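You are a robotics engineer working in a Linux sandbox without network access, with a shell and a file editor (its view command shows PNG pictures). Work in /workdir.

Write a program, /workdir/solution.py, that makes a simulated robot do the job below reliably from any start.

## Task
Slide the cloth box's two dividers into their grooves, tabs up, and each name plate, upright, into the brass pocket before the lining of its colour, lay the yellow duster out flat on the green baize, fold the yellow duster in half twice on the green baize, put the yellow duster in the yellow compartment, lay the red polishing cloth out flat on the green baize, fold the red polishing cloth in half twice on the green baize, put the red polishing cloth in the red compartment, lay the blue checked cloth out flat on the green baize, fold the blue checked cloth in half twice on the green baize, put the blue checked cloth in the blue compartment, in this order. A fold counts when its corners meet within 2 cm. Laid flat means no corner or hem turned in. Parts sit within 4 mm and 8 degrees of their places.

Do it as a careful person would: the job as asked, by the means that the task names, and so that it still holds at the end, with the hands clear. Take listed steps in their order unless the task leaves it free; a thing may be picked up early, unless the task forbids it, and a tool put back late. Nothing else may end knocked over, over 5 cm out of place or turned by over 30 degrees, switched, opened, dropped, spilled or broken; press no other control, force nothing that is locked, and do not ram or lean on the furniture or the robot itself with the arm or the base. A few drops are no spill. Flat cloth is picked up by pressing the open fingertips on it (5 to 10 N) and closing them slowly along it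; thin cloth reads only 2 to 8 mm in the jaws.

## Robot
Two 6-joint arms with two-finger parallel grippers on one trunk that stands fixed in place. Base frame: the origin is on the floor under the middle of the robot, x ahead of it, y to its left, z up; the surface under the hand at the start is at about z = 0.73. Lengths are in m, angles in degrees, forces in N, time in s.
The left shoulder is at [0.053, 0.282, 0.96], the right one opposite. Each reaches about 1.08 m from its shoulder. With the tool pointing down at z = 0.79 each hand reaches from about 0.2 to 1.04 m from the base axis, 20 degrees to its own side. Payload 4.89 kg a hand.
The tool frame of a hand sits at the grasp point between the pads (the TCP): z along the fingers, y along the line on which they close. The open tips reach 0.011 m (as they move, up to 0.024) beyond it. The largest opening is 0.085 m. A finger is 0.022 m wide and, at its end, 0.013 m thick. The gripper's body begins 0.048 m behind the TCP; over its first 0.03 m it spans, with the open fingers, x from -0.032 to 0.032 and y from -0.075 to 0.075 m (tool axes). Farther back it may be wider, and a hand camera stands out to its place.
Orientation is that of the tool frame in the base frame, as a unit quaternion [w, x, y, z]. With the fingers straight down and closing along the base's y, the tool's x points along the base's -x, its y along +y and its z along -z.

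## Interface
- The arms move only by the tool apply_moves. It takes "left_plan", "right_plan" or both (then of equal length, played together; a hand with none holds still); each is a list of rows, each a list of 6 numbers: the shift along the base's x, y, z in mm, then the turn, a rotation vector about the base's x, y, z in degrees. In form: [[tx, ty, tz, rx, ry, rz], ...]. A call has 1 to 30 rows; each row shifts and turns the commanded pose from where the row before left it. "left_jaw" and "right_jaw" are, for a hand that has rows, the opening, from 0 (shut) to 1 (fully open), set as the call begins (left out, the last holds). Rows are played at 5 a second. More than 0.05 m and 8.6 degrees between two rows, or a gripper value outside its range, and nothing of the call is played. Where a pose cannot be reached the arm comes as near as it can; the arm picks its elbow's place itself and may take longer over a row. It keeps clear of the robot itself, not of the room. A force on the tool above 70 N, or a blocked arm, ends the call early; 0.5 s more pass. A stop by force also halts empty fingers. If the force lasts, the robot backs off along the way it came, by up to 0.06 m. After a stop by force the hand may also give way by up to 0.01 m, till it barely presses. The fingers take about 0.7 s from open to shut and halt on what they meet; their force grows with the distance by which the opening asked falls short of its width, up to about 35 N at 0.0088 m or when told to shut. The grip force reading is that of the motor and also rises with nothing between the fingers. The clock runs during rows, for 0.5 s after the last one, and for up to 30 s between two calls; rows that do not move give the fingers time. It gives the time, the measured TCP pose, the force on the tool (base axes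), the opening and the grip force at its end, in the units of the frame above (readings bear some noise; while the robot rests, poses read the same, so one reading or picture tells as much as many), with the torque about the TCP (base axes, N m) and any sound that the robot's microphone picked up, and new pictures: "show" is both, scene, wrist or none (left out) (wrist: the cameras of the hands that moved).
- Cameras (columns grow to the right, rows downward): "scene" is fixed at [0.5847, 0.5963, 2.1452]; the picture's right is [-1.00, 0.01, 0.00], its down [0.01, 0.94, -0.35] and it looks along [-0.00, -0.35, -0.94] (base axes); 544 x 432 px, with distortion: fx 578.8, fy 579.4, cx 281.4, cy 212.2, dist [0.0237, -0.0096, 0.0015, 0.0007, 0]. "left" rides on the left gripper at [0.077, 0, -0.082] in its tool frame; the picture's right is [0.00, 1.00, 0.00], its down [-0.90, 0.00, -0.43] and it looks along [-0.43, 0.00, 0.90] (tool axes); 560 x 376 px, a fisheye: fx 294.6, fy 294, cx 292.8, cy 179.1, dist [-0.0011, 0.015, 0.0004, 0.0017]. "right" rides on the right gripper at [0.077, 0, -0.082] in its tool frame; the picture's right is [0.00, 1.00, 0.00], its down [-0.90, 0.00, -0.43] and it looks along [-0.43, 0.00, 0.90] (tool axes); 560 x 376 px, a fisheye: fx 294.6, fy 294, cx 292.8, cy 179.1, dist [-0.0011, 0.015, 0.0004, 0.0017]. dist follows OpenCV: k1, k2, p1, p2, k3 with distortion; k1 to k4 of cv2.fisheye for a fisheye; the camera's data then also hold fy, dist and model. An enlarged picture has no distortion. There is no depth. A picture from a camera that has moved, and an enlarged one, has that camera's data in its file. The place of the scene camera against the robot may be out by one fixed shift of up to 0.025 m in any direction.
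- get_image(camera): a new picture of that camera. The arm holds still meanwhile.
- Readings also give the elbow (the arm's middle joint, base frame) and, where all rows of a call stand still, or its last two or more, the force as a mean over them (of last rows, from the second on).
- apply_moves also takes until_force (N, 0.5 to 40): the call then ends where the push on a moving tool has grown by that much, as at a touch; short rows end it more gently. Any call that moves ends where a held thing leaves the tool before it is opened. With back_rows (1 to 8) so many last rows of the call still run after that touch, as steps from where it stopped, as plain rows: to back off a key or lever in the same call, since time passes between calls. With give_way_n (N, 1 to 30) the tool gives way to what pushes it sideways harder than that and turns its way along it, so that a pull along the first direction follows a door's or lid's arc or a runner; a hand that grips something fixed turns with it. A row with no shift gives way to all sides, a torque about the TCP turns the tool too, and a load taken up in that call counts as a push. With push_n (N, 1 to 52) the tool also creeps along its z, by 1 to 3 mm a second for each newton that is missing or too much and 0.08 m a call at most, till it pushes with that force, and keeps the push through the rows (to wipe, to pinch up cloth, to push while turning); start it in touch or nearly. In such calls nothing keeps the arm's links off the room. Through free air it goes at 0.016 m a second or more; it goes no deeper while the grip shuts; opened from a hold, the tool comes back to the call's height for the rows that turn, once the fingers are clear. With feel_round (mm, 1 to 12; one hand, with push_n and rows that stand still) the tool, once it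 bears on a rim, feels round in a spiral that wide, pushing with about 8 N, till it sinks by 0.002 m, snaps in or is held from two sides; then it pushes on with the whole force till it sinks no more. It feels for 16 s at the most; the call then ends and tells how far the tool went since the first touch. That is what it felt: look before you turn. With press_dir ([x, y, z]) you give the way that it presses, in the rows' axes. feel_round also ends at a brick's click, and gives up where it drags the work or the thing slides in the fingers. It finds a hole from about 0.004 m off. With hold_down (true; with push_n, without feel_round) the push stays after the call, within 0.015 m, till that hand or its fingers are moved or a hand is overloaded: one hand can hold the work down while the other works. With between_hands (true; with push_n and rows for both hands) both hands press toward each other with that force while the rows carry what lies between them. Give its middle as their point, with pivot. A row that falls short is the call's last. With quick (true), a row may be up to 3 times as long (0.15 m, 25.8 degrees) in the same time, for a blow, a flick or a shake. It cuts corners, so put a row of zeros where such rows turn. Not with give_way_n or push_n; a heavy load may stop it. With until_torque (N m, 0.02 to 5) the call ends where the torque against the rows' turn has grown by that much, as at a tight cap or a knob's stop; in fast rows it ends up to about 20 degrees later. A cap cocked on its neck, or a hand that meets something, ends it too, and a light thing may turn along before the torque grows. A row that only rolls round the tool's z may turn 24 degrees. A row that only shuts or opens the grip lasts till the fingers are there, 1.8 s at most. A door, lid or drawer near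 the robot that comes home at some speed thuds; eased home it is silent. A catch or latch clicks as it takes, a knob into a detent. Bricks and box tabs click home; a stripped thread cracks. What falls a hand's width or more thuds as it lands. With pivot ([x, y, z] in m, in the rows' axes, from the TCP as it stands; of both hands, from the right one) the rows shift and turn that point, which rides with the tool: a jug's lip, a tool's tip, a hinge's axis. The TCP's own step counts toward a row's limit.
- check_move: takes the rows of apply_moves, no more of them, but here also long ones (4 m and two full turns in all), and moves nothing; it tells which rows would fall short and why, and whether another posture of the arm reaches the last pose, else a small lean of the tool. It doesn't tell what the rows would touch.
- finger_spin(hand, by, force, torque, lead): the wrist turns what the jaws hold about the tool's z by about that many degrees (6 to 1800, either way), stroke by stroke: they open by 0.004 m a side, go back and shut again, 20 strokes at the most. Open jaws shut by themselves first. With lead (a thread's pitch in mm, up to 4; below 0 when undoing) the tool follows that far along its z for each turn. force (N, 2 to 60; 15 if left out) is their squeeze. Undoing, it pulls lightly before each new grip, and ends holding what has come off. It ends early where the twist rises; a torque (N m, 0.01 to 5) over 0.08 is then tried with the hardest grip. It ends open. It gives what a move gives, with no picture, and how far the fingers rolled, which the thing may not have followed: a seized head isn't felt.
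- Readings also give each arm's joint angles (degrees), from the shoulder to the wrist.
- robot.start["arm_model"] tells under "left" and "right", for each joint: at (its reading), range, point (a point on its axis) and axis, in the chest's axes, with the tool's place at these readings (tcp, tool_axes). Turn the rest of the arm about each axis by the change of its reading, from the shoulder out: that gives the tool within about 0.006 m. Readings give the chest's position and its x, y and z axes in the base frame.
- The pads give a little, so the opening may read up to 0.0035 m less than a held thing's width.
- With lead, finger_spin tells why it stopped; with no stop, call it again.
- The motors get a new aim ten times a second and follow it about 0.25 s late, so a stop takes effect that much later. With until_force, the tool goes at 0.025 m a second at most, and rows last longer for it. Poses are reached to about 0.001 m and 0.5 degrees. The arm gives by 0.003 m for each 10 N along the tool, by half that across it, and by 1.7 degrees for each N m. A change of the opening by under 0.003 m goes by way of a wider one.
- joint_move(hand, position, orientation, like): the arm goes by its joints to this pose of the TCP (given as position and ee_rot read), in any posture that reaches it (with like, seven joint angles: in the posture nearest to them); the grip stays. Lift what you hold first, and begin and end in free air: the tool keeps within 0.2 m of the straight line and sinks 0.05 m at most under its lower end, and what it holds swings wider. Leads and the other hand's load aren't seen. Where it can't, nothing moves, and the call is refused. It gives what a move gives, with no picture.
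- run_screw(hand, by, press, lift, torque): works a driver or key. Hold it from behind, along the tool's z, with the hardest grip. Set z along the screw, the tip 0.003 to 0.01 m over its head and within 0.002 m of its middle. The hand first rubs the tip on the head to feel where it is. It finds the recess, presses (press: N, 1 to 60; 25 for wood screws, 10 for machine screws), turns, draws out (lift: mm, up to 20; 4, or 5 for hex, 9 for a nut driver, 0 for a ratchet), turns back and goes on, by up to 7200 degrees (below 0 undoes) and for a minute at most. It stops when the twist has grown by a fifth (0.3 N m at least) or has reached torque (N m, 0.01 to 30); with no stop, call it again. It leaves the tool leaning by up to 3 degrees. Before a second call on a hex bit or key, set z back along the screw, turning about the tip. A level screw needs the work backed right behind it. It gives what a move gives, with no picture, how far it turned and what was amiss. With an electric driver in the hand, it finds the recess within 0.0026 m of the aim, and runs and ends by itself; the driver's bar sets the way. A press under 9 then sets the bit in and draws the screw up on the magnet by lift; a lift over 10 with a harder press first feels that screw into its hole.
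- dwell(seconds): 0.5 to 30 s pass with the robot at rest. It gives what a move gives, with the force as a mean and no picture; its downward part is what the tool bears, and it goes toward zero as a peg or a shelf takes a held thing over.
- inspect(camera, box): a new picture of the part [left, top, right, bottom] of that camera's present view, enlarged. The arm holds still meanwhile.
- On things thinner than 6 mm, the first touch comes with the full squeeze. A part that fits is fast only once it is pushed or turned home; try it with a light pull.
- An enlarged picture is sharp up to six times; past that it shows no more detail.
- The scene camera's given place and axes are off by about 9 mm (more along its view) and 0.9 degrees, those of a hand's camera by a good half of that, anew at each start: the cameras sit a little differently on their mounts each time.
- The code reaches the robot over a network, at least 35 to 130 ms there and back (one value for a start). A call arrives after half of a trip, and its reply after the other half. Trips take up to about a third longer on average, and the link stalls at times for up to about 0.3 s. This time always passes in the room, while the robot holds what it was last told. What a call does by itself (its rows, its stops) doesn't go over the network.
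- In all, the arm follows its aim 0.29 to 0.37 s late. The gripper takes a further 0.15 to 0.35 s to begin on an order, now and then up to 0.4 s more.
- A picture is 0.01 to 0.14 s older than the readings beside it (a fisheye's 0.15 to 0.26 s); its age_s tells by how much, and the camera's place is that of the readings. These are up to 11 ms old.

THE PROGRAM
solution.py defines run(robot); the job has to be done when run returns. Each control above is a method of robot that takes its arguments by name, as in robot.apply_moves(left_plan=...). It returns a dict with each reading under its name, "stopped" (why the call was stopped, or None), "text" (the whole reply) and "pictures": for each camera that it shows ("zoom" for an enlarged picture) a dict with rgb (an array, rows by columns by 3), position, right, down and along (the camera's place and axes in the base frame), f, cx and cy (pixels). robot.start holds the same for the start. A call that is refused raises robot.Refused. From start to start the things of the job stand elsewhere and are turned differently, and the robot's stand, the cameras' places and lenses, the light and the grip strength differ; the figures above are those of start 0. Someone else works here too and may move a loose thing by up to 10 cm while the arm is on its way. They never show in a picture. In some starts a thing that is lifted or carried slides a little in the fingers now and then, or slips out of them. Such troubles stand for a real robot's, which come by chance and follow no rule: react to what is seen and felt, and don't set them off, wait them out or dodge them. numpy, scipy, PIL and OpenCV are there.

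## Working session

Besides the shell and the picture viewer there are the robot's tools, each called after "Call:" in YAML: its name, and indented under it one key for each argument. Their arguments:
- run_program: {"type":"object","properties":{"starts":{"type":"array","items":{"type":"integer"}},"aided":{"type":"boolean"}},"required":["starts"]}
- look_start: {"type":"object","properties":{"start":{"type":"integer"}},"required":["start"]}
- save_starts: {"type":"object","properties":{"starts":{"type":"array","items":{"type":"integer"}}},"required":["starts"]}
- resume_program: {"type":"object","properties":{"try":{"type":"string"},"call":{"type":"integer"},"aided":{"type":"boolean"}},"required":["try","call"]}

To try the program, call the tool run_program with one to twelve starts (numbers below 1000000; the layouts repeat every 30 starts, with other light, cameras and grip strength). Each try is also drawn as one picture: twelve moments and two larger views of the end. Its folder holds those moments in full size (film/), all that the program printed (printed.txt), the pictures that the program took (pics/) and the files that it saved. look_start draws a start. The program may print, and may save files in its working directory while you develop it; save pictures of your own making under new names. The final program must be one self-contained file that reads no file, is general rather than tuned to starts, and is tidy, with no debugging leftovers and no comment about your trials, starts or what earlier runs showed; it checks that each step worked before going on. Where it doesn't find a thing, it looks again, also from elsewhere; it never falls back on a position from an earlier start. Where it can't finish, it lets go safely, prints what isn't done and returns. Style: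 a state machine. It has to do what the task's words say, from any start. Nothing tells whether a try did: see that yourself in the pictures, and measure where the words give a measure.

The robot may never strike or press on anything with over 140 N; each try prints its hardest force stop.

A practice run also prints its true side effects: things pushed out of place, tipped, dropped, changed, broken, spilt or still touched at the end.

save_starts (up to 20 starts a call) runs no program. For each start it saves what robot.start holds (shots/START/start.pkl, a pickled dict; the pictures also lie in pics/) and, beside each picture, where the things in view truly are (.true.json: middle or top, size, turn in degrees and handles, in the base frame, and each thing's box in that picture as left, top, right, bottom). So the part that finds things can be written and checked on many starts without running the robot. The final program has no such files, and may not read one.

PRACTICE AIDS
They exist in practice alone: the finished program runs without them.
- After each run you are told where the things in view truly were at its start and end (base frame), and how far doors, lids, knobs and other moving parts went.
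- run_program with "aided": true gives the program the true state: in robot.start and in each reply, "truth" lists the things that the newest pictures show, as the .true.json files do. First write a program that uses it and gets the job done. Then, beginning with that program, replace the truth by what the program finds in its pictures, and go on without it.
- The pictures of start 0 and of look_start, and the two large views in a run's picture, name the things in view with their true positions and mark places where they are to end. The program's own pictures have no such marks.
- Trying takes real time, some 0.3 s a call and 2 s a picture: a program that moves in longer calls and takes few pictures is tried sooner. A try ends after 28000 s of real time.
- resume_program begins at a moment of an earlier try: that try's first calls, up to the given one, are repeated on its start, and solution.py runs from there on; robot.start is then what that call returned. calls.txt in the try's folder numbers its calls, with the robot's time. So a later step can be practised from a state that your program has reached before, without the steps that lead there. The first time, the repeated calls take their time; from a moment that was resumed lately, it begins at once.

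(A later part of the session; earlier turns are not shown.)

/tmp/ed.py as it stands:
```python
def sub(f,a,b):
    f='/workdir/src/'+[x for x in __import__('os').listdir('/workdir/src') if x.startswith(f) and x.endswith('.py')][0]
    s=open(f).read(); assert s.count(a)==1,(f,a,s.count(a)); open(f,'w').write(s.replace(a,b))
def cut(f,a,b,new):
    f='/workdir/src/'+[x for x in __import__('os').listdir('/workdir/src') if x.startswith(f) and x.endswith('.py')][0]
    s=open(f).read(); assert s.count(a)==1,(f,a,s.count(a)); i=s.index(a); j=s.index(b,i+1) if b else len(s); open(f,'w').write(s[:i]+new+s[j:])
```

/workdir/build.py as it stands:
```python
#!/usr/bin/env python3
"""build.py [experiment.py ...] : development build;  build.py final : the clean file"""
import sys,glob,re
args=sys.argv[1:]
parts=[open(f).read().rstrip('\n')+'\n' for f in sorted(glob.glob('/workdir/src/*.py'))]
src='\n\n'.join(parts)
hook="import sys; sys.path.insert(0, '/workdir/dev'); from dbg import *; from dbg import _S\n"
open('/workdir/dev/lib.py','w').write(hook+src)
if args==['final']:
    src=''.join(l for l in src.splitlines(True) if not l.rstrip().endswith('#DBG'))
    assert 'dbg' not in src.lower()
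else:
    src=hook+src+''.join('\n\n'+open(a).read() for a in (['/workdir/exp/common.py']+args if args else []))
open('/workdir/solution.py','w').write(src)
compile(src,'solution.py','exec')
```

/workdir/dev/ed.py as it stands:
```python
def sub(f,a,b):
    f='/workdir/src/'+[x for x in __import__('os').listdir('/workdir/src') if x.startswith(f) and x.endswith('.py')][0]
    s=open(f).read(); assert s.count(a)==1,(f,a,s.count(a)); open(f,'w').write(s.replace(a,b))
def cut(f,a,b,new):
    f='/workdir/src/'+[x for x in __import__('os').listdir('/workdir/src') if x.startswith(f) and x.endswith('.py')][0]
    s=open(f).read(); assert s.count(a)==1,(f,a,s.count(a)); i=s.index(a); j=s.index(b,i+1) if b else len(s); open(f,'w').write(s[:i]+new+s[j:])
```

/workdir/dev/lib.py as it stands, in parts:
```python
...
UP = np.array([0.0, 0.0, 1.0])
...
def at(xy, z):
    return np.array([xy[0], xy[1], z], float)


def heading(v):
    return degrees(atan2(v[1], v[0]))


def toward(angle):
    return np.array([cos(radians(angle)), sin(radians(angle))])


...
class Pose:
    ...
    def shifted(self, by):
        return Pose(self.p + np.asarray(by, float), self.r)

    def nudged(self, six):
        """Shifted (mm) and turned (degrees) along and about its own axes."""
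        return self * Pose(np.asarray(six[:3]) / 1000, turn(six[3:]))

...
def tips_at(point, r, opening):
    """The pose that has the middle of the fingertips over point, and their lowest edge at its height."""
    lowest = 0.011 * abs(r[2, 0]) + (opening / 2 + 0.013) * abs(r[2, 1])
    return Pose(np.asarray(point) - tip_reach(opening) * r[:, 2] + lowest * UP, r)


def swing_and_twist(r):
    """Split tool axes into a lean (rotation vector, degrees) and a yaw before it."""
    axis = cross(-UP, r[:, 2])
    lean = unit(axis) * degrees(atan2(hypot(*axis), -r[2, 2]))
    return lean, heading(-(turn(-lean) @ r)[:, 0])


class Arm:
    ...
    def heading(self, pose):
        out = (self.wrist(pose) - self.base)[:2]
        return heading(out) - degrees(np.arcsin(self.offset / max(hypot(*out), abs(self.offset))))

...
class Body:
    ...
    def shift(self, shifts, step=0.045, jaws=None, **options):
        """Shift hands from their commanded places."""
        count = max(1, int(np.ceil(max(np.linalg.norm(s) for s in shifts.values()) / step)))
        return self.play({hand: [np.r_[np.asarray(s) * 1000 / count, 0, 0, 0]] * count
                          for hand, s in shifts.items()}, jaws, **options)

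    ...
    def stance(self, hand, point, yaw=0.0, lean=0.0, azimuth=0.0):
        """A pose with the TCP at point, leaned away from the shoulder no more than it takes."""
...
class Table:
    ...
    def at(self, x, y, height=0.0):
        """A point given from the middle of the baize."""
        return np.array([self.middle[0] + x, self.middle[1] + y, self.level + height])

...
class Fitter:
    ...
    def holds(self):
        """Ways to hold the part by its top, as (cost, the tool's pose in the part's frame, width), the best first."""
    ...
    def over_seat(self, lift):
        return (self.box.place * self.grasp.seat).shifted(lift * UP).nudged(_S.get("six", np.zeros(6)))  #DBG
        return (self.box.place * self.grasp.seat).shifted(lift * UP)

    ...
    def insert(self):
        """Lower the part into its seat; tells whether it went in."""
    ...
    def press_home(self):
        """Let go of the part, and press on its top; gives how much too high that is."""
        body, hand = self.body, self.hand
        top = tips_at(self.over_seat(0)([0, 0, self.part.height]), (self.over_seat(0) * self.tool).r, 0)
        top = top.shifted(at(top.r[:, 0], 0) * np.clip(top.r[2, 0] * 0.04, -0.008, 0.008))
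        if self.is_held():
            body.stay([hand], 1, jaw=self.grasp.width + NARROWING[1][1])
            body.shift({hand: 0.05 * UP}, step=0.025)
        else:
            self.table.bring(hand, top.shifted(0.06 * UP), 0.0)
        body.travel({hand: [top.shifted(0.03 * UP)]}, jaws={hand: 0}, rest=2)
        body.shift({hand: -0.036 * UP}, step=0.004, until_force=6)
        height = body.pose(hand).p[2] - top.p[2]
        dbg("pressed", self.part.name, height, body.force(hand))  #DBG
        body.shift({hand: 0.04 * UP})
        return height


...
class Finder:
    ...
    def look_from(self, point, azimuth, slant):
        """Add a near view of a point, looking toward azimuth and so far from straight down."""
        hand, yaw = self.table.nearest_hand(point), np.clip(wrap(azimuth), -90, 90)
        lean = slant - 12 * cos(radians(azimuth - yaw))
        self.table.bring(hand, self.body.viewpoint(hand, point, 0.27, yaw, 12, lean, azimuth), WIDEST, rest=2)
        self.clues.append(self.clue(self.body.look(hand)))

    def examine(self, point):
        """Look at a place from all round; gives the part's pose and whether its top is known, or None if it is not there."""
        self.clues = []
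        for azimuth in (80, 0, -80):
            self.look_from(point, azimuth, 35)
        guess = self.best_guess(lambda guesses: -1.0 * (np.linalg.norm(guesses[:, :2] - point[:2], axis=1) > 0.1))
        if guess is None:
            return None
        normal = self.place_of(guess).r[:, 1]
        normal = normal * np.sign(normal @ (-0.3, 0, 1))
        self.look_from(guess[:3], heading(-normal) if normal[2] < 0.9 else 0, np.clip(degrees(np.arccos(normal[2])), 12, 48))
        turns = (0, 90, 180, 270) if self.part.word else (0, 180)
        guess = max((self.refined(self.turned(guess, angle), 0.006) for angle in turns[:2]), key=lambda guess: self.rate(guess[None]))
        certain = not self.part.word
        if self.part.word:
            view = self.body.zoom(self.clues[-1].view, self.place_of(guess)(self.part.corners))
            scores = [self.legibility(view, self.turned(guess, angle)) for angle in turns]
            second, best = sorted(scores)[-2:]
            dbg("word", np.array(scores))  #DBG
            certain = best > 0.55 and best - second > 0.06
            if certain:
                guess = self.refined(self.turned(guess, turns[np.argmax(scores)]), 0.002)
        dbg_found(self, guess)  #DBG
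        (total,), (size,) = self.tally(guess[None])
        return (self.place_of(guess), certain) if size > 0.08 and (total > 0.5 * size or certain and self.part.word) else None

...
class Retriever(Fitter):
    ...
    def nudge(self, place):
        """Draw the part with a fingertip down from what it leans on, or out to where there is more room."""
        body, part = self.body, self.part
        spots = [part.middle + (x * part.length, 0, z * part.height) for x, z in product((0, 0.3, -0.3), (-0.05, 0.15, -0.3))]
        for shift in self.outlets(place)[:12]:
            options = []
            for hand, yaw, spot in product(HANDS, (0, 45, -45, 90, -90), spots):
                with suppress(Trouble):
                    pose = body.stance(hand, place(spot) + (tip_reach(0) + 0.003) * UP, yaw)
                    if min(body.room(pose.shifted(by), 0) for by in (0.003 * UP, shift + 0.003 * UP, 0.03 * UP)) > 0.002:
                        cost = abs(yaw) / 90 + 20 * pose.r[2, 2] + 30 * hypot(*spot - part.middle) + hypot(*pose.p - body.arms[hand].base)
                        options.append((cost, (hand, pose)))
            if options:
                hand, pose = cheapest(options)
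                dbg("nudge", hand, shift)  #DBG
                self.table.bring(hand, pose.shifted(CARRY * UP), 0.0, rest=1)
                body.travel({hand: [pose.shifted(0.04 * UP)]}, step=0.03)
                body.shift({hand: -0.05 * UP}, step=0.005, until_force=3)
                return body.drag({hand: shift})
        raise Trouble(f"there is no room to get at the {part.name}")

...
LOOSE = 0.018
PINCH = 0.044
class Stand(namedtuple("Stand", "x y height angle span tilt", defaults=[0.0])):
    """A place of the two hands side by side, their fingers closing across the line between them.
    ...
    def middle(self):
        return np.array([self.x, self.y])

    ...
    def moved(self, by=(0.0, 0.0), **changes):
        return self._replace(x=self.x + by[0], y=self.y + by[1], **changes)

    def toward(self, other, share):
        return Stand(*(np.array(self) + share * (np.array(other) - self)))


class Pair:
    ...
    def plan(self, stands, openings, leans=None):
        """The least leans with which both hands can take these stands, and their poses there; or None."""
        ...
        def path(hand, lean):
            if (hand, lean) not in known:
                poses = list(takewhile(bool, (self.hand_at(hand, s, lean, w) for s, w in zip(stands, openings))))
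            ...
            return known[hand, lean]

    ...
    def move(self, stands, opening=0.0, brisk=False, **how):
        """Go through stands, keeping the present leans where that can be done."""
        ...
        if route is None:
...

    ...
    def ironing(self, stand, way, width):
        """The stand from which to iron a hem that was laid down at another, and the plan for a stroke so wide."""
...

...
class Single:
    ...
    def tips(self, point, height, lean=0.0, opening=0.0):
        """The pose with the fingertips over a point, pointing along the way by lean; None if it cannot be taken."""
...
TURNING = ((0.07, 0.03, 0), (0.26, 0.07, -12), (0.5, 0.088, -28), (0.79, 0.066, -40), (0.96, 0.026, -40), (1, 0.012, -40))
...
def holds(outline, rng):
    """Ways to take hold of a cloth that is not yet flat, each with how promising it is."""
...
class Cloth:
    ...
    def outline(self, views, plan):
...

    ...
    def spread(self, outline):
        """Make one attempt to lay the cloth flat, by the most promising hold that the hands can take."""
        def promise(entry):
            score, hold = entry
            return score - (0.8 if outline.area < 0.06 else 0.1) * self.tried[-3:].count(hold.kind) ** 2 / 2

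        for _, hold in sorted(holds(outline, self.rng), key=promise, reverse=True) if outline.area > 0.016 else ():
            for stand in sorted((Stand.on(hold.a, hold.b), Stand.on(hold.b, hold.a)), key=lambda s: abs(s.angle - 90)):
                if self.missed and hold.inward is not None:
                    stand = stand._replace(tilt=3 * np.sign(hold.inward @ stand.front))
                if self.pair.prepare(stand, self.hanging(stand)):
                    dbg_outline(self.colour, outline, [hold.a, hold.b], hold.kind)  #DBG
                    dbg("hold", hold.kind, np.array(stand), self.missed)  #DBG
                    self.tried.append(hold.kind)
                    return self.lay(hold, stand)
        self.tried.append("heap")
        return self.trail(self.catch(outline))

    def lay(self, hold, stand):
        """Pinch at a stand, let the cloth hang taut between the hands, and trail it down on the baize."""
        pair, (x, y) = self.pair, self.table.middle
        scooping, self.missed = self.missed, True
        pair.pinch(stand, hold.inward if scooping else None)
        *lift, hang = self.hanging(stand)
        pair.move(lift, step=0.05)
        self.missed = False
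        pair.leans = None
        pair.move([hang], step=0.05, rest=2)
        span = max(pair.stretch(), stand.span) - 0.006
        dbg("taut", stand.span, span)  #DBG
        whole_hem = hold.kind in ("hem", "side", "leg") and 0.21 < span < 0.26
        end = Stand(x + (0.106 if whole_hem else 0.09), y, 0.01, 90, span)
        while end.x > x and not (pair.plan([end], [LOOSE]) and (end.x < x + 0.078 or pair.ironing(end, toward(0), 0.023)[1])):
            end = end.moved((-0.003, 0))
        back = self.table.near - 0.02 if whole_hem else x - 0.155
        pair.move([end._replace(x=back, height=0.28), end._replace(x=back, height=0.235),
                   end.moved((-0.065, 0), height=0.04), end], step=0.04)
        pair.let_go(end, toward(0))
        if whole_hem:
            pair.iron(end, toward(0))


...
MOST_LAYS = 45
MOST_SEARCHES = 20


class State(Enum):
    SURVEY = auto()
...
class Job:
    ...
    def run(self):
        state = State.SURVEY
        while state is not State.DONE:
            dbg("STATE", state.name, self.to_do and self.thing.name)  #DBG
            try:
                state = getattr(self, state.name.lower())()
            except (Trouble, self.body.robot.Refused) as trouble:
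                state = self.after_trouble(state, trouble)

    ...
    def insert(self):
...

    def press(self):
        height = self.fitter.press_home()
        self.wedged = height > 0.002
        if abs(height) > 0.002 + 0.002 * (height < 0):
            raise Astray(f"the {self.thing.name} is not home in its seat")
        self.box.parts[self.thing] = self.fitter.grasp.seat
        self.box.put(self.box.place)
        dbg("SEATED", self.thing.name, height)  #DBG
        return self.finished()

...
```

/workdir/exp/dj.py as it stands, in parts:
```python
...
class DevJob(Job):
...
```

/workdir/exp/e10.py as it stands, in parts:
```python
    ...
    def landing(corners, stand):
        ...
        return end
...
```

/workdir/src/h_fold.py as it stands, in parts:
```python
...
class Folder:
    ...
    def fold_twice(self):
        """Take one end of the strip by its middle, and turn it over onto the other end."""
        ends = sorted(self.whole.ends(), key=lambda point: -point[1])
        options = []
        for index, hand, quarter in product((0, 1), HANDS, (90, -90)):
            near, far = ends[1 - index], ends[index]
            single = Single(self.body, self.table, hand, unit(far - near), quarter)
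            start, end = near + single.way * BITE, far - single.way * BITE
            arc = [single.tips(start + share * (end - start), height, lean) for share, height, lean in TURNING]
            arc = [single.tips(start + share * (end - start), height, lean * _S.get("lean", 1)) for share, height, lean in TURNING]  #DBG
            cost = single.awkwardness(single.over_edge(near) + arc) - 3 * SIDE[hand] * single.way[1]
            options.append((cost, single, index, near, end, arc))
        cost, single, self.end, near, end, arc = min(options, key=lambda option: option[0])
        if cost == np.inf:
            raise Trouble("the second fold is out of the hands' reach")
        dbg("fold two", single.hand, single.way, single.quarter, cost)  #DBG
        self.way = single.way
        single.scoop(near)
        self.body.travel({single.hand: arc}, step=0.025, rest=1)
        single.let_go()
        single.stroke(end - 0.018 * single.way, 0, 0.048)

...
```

View /workdir/v/a.png

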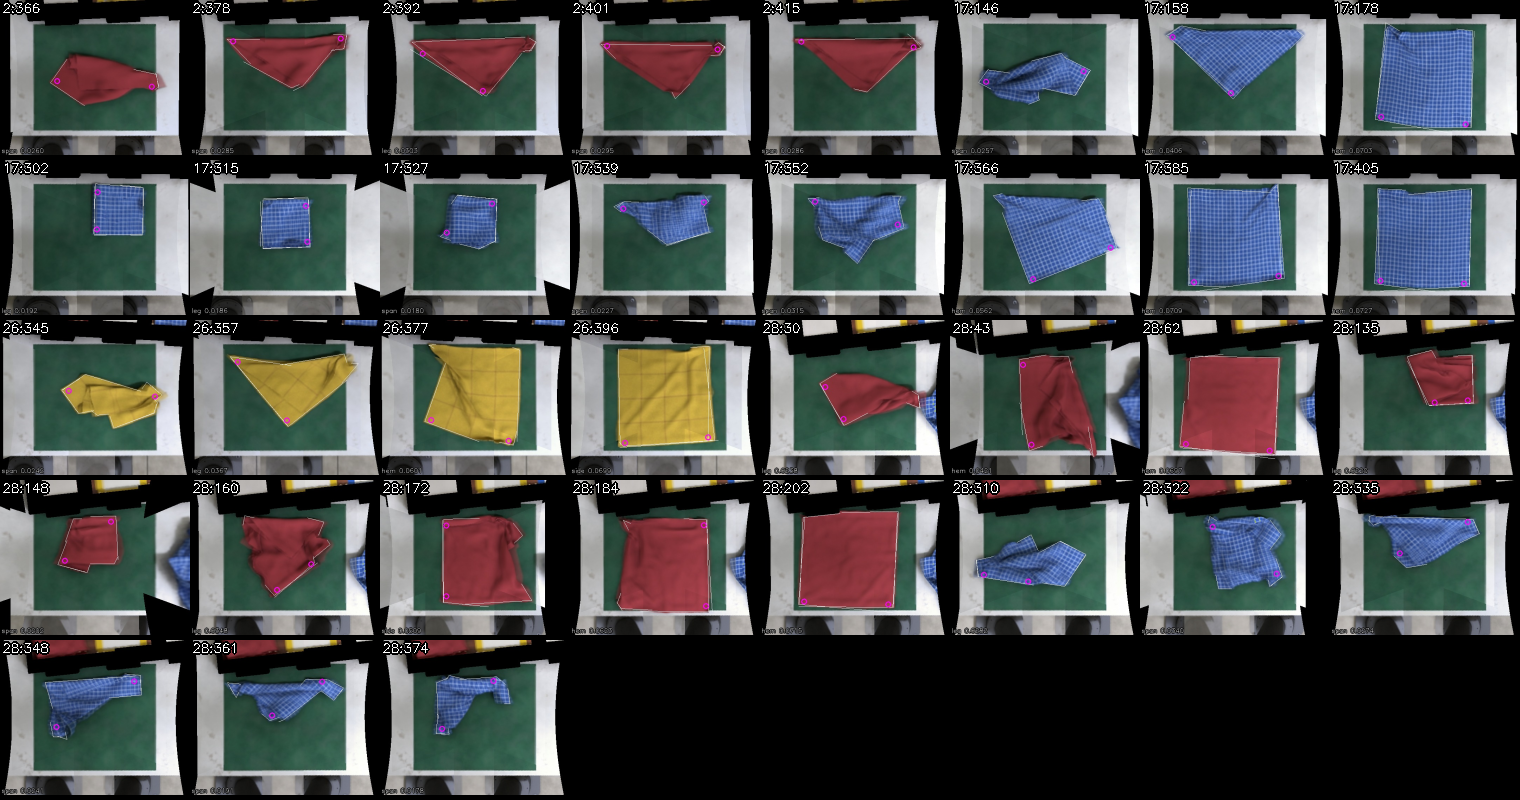

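```bash
cd /workdir; python3 - <<'E'
import sys; sys.path.insert(0,'dev')
from ed import *
sub('g_','''        for _, hold in sorted(holds(outline, self.rng), key=promise, reverse=True) if outline.area > 0.016 else ():
''','''        promising = [entry for entry in holds(outline, self.rng) if promise(entry) > -1 and outline.area > 0.016]
        for _, hold in sorted(promising, key=promise, reverse=True):
''')
cut('g_','    def lay(self, hold, stand):','        scooping','''    def landing(self, span, whole_hem):
        """The farthest stand at which a held edge can be let go, with room left to iron it or to take it again."""
        pair, (x, y) = self.pair, self.table.middle
        for far in np.arange(0.106 if whole_hem else 0.09, 0, -0.003):
            end = Stand(x + far, y, 0.01, 90, span)
            if whole_hem:
                roomy = far < 0.078 or pair.ironing(end, toward(0), 0.023)[1]
            else:
                roomy = far < 0.05 or pair.plan([end.moved((0.025, 0), height=0)], [PINCH])
            if roomy and pair.plan([end], [LOOSE]):
                break
        return end

    def lay(self, hold, stand):
        """Pinch at a stand, let the cloth hang taut between the hands, and trail it down on the baize."""
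        pair = self.pair
''')
cut('g_','        end = Stand(x + (0.106 if whole_hem else 0.09), y, 0.01, 90, span)','        pair.move([end._replace','''        end = self.landing(span, whole_hem)
        back = self.table.near - 0.02 if whole_hem else self.table.middle[0] - 0.155
''')
E
sed -n '/^\[c276 /,/^\[c283 /p' runs/029_start11/log.txt | cut -c1-330; sed -n '/^\[c299 /,/^\[c307 /p' runs/029_start11/log.txt | cut -c1-260
```

```text
[c276 t447 r1191]   mv  L12 [0.4646 0.0353 1.0268] F[0.57, -1.17, 0.47] T[0.0, -0.01, 0.01] w85.3 R12 [ 0.4671 -0.1555  1.025 ] F[0.02, -0.06, 0.33] T[0.0, 0.02, -0.03] w85.3 errl[-2.6  0.3  2.2] errr[-0.1 -0.5  0.4] {'quick': True} 
[c277 t447 r1193]   look left
[c278 t447 r1195]   look right
[c278 t447 r1195] fit cloth box True [-0.4151 -0.2365  0.0198] [192.  93.] 0.69 0.85 ('off', [0.2, 0.1, 0.3], 0.2, 0)
[c278 t447 r1197] open? 0.0727 [0.2725 0.2679 0.2715 0.2751] [0.0064 0.0013 0.0018 0.0028] 0.0045 [ 0.0057 -0.0183]
[c278 t447 r1197] ear [0.0064 0.0013 0.0018 0.0028]
[c278 t447 r1198] check every row is in reach
[c278 t447 r1198] hold hem [  0.4457  -0.2039   0.     178.1524   0.2404   0.    ] False
[c279 t451 r1200]   mv  L9 [ 0.3123 -0.1984  0.8435] F[-0.9, -1.1, 0.2] T[0.0, 0.03, -0.01] w44.4 R9 [ 0.5567 -0.2061  0.8455] F[0.7, 0.1, 0.4] T[0.0, 0.0, 0.02] w44.3 errl[ 0.8  1.2 -0.7] errr[1.8 1.3 0.7] {'quick': True} 
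[c280 t452 r1200]   mv  L4 [ 0.3126 -0.1993  0.8208] F[-0.1, 0.0, -0.5] T[-0.01, 0.0, -0.02] w44.4 R4 [ 0.5558 -0.2067  0.8322] F[0.0, 0.7, 0.4] T[0.01, 0.02, -0.02] w44.3 errl[ 1.1  0.3 66.1] errr[ 0.9  0.7 76.9]  ['right hand out of reach, approached as far as the arm can: row 1 (row 1: the arm would meet the other arm; short 
[c280 t452 r1200] TROUBLE SPREAD the left hand did not get where it was sent
[c280 t452 r1200] STATE RECOVER yellow duster
[c281 t454 r1201]   mv  L1 [ 0.3126 -0.1993  0.8207] F[0.02, -0.04, 0.11] T[-0.02, 0.0, 0.02] w30.5 R1 [ 0.5556 -0.206   0.8323] F[0.04, 0.2, 0.15] T[0.02, -0.05, -0.01] w30.5  
[c282 t454 r1202]   mv  L1 [ 0.3127 -0.1994  0.8357] F[0.3, -0.2, 0.4] T[0.02, 0.03, 0.0] w30.5 errl[  0.1  -0.1 -19.6]  ['left hand out of reach, approached as far as the arm can: row 1 (row 1: the arm would meet the other arm; short by 0.02 m and 0.0 degrees)']
[c283 t456 r1202]   mv  R1 [ 0.5543 -0.2062  0.8558] F[-0.8, 0.3, 0.0] T[-0.01, -0.01, -0.01] w30.5 errr[-1.3 -0.2  0.5]  
[c299 t482 r1247]   mv  L12 [0.4658 0.0354 1.0216] F[0.19, -1.3, 0.22] T[-0.01, -0.01, 0.0] w85.1 R12 [ 0.4674 -0.1528  1.024 ] F[-0.02, 0.18, 0.53] T[0.0, -0.01, -0.01] w85.0 errl[-1.4  0.4 -3. ] errr[ 0.2  2.2 -0.6] {'quick': True} 
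[c300 t482 r1248]   look left
[c301 t482 r1250]   look right
[c301 t482 r1250] fit cloth box True [-0.1848  0.2286  0.1107] [188.  95.] 0.69 0.83 ('off', [0.2, 0.2, 0.3], 0.3, 0)
[c301 t482 r1251] open? 0.0728 [0.2686 0.2682 0.2712 0.2738] [0.0012 0.0005 0.0007 0.0013] 0.008 [ 0.0097 -0.0126]
[c301 t482 r1251] FLAT ['span', 'leg', 'side', 'corner', 'corner', 'hem', 'corner']
[c301 t482 r1251] STATE FOLD_ONCE yellow duster
[c301 t482 r1252] check every row is in reach
[c301 t482 r1252] fold one [ 0.9988 -0.0497] [ 0.3185 -0.0769  0.     87.7047  0.2418  0.    ] [ 0.5421 -0.0866  0.01   87.1511  0.2418  0.    ] (0, 0)
[c302 t485 r1253]   mv  L4 [0.3285 0.0437 0.8444] F[0.9, 1.3, 0.8] T[0.02, -0.02, 0.0] w31.2 R4 [ 0.3215 -0.1983  0.8419] F[0.0, 0.0, 0.4] T[0.08, 0.02, 0.01] w31.2 errl[-1.5  0.   0.5] errr[ 1.2 -0.3 -2. ] {'quick': True} 
[c303 t486 r1255]   mv  L4 [0.3323 0.0445 0.7565] F[0.3, -0.6, 0.4] T[0.01, 0.0, 0.02] w31.2 R4 [ 0.3199 -0.1984  0.7556] F[-0.3, -0.3, 0.5] T[-0.02, -0.01, 0.03] w31.2 errl[2.3 0.8 2.1] errr[-0.4 -0.4  1.2]  
[c304 t487 r1257]   mv  L2 [0.3323 0.0446 0.7548] F[-0.76, 0.81, 4.97] T[0.04, 0.02, 0.0] w31.2 R2 [ 0.3199 -0.1984  0.7551] F[-0.54, -0.33, 6.93] T[-0.02, -0.03, -0.02] w31.2 {'push_n': 7} 
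[c305 t489 r1261]   mv  L2 [0.3368 0.0443 0.7558] F[-0.2, -0.2, 4.8] T[-0.03, -0.01, 0.04] w19.7 R2 [ 0.3248 -0.1984  0.7563] F[-0.5, 0.8, 2.4] T[-0.02, -0.02, 0.0] w18.9 {'push_n': 7} 
[c306 t490 r1265]   mv  L2 [0.3409 0.0439 0.7565] F[-0.6, 0.4, 1.7] T[-0.01, -0.03, 0.04] w10.0 R2 [ 0.33   -0.1989  0.7562] F[-1.3, 2.2, 5.2] T[0.03, 0.09, -0.01] w8.8 {'push_n': 7} 
[c307 t492 r1270]   mv  L2 [0.3465 0.0431 0.7572] F[-2.7, -0.7, 7.9] T[-0.01, 0.07, -0.01] w6.4 R2 [ 0.3347 -0.1987  0.7559] F[-0.3, -0.1, 2.2] T[0.01, 0.05, 0.02] w0.1 {'push_n': 7} 
```

```bash
cd /workdir; grep -n "check" runs/029_start11/log.txt | tail -3 | cut -c1-200; sed -n '/^\[c60 /,/^\[c66 /p' runs/029_start7/log.txt | cut -c1-200 | grep -v "mv\|check"; grep -E "rough|found|STATE" runs/029_start7/log.txt | tail -22 | cut -c1-170; sed -n '/^\[c44 /,/^\[c46 /p' runs/029_start3/log.txt | cut -c1-300
```

```text
614:[c436 t690 r1710] check every row is in reach
621:[c439 t693 r1716] check every row is in reach
627:[c444 t702 r1729] check every row is in reach
[c60 t108 r167]   look right
[c60 t108 r167] fit cloth box True [-0.2367 -0.4736  0.0305] [193. 181.] 0.59 0.69 ('off', [-0.8, -0.2, 0.2], 0.2, 0)
[c60 t108 r184] rough [ 0.9958 -0.0581  0.7913  2.2389 -2.3836  0.382 ] [0.0427]
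[c62 t124 r195]   look right
[c64 t127 r200]   look right
[c66 t131 r205]   look right
[c327 t727 r1115] STATE INSERT blue name plate
[c338 t747 r1137] STATE PRESS blue name plate
[c343 t755 r1143] STATE NEXT first divider
[c343 t755 r1143] STATE TAKE first divider
[c354 t770 r1164] STATE INSERT first divider
[c357 t775 r1169] STATE RECOVER first divider
[c359 t777 r1171] STATE SEARCH first divider
[c365 t782 r1197] rough [ 0.787  -0.3828  0.7844 -0.0008  3.0469  0.547 ] [0.0398]
[c373 t815 r1241] found [ 0.8054 -0.4705  0.8418] tilt 82.7 score [0.2536] ('off', [-11.6, -74.5, 62.8], 31)
[c373 t815 r1250] rough [ 0.8321 -0.4042  0.7798 -0.7317 -1.3165 -2.956 ] [0.0153]
[c381 t853 r1294] found [ 0.8211 -0.4006  0.7856] tilt 44.2 score [0.2735] ('off', [4.1, -4.6, 6.6], 31)
[c381 t853 r1303] rough [ 0.6979 -0.4881  0.8279 -0.1088  2.6894  1.4333] [0.0666]
[c389 t885 r1347] found [ 0.7794 -0.4606  0.8233] tilt 54.9 score [0.1501] ('off', [-37.6, -64.6, 44.3], 31)
[c389 t885 r1347] STATE TAKE first divider
[c399 t903 r1366] STATE RECOVER first divider
[c401 t906 r1368] STATE SEARCH first divider
[c407 t910 r1392] rough [ 0.794  -0.4054  0.7792  2.2115 -0.1779 -0.0017] [0.0308]
[c415 t944 r1433] found [ 0.7957 -0.411   0.7763] tilt 41.8 score [0.1492] ('off', [-21.3, -15.0, -2.7], 31)
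[c415 t944 r1442] rough [ 0.6961 -0.4933  0.8105  0.4497 -2.7059 -1.9714] [0.0649]
[c423 t975 r1480] found [ 0.712  -0.5265  0.8336] tilt 69.9 score [0.2133] ('off', [-105.0, -130.5, 54.6], 31)
[c423 t975 r1488] rough [ 0.7469 -0.4901  0.8274 -0.4873  2.2486  1.7289] [0.0477]
[c431 t1007 r1527] found [ 0.8095 -0.4019  0.7872] tilt 34.1 score [0.1937] ('off', [-7.5, -5.9, 8.2], 31)
[c44 t88 r137]   mv  L1 [0.7173 0.3235 0.8286] F[-0.09, -0.05, -0.01] T[0.03, 0.01, -0.01] w6.1  
[c45 t90 r139]   mv  L5 [0.7155 0.3227 0.8685] F[0.6, 0.0, -0.6] T[-0.01, 0.0, -0.01] w6.1 {'until_force': 12} 
[c45 t90 r139] STATE GAUGE first divider
[c46 t93 r141]   mv  L12 [0.5012 0.2941 0.9157] F[-0.6, 0.4, 0.0] T[-0.04, -0.04, -0.03] w0.2 errl[71.8 12.5 67.5]  ['stopped in row 10 (left hand): the held thing left the tool; the commanded pose is now the measured one']
```

```bash
cd /workdir; python3 - <<'E'
import sys; sys.path.insert(0,'dev')
from ed import *
sub('d_','''        top = tips_at(self.over_seat(0)([0, 0, self.part.height]), (self.over_seat(0) * self.tool).r, 0)
        top = top.shifted(at(top.r[:, 0], 0) * np.clip(top.r[2, 0] * 0.04, -0.008, 0.008))
''','''        point, r = self.over_seat(0)([0, 0, self.part.height]), (self.over_seat(0) * self.tool).r
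        if abs(self.tool.r[1, 2]) > 0.2:
            r = body.stance(hand, point + 0.06 * UP, swing_and_twist(r)[1]).r
        top = tips_at(point + at(r[:, 0], 0) * np.clip(r[2, 0] * 0.03, -0.006, 0.006), r, 0)
''')
sub('d_','''        body.shift({hand: -0.036 * UP}, step=0.004, until_force=6)
''','''        body.shift({hand: -0.038 * UP}, step=0.004, until_force=6)
''')
sub('z_','''        if abs(height) > 0.002 + 0.002 * (height < 0):''','''        if not -0.0055 < height <= 0.002:''')
sub('dd','''        self.look_from(guess[:3], heading(-normal) if normal[2] < 0.9 else 0, np.clip(degrees(np.arccos(normal[2])), 12, 48))
''','''        with suppress(Trouble):
            self.look_from(guess[:3], heading(-normal) if normal[2] < 0.9 else 0, np.clip(degrees(np.arccos(normal[2])), 12, 48))
''')
sub('z_','''            except (Trouble, self.body.robot.Refused) as trouble:''','''            except (Trouble, self.body.robot.Refused, *MISREADINGS) as trouble:''')
sub('z_','''MOST_SEARCHES = 20
''','''MOST_SEARCHES = 20
# What the measuring can raise on a picture that does not show what was expected.
MISREADINGS = (ValueError, LookupError, cv2.error)
''')
sub('h_','''            arc = [single.tips(start + share * (end - start), height, lean * _S.get("lean", 1)) for share, height, lean in TURNING]  #DBG
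''','')
sub('d_','''        return (self.box.place * self.grasp.seat).shifted(lift * UP).nudged(_S.get("six", np.zeros(6)))  #DBG
''','')
E
cat > exp/e23.py <<'E'
SEED=100
def run(robot):
    j=DevJob(robot); j.rotate=False; j.cap=1900; j.skip=30
    j.run()
E
python3 build.py exp/dj.py exp/e23.py; cd dev; timeout 500 python3 t_cloth.py 28 2 2>&1 | tail -12 | cut -c1-250; cp -r ../src /tmp/src_030
```

```text
numpy/_core/fromnumeric.py:3860: RuntimeWarning: Mean of empty slice.
  return _methods._mean(a, axis=axis, dtype=dtype,
numpy/_core/_methods.py:144: RuntimeWarning: invalid value encountered in divide
  ret = ret.dtype.type(ret / rcount)
numpy/_core/fromnumeric.py:3860: RuntimeWarning: Mean of empty slice.
  return _methods._mean(a, axis=axis, dtype=dtype,
numpy/_core/_methods.py:144: RuntimeWarning: invalid value encountered in divide
  ret = ret.dtype.type(ret / rcount)
28 [ 0.52 -0.01] t307 l1/0 | l1/0 | g3=2 | l-3/0 | l-3/0 | g3=2 | r15/16 | r15/16 | g3=2
2 [ 0.57 -0.06] t318 r16/16 | r16/16 | g3=2 | l13/16 | l13/16 | g3=2 | r17/16 | r17/16 | g3=2
```

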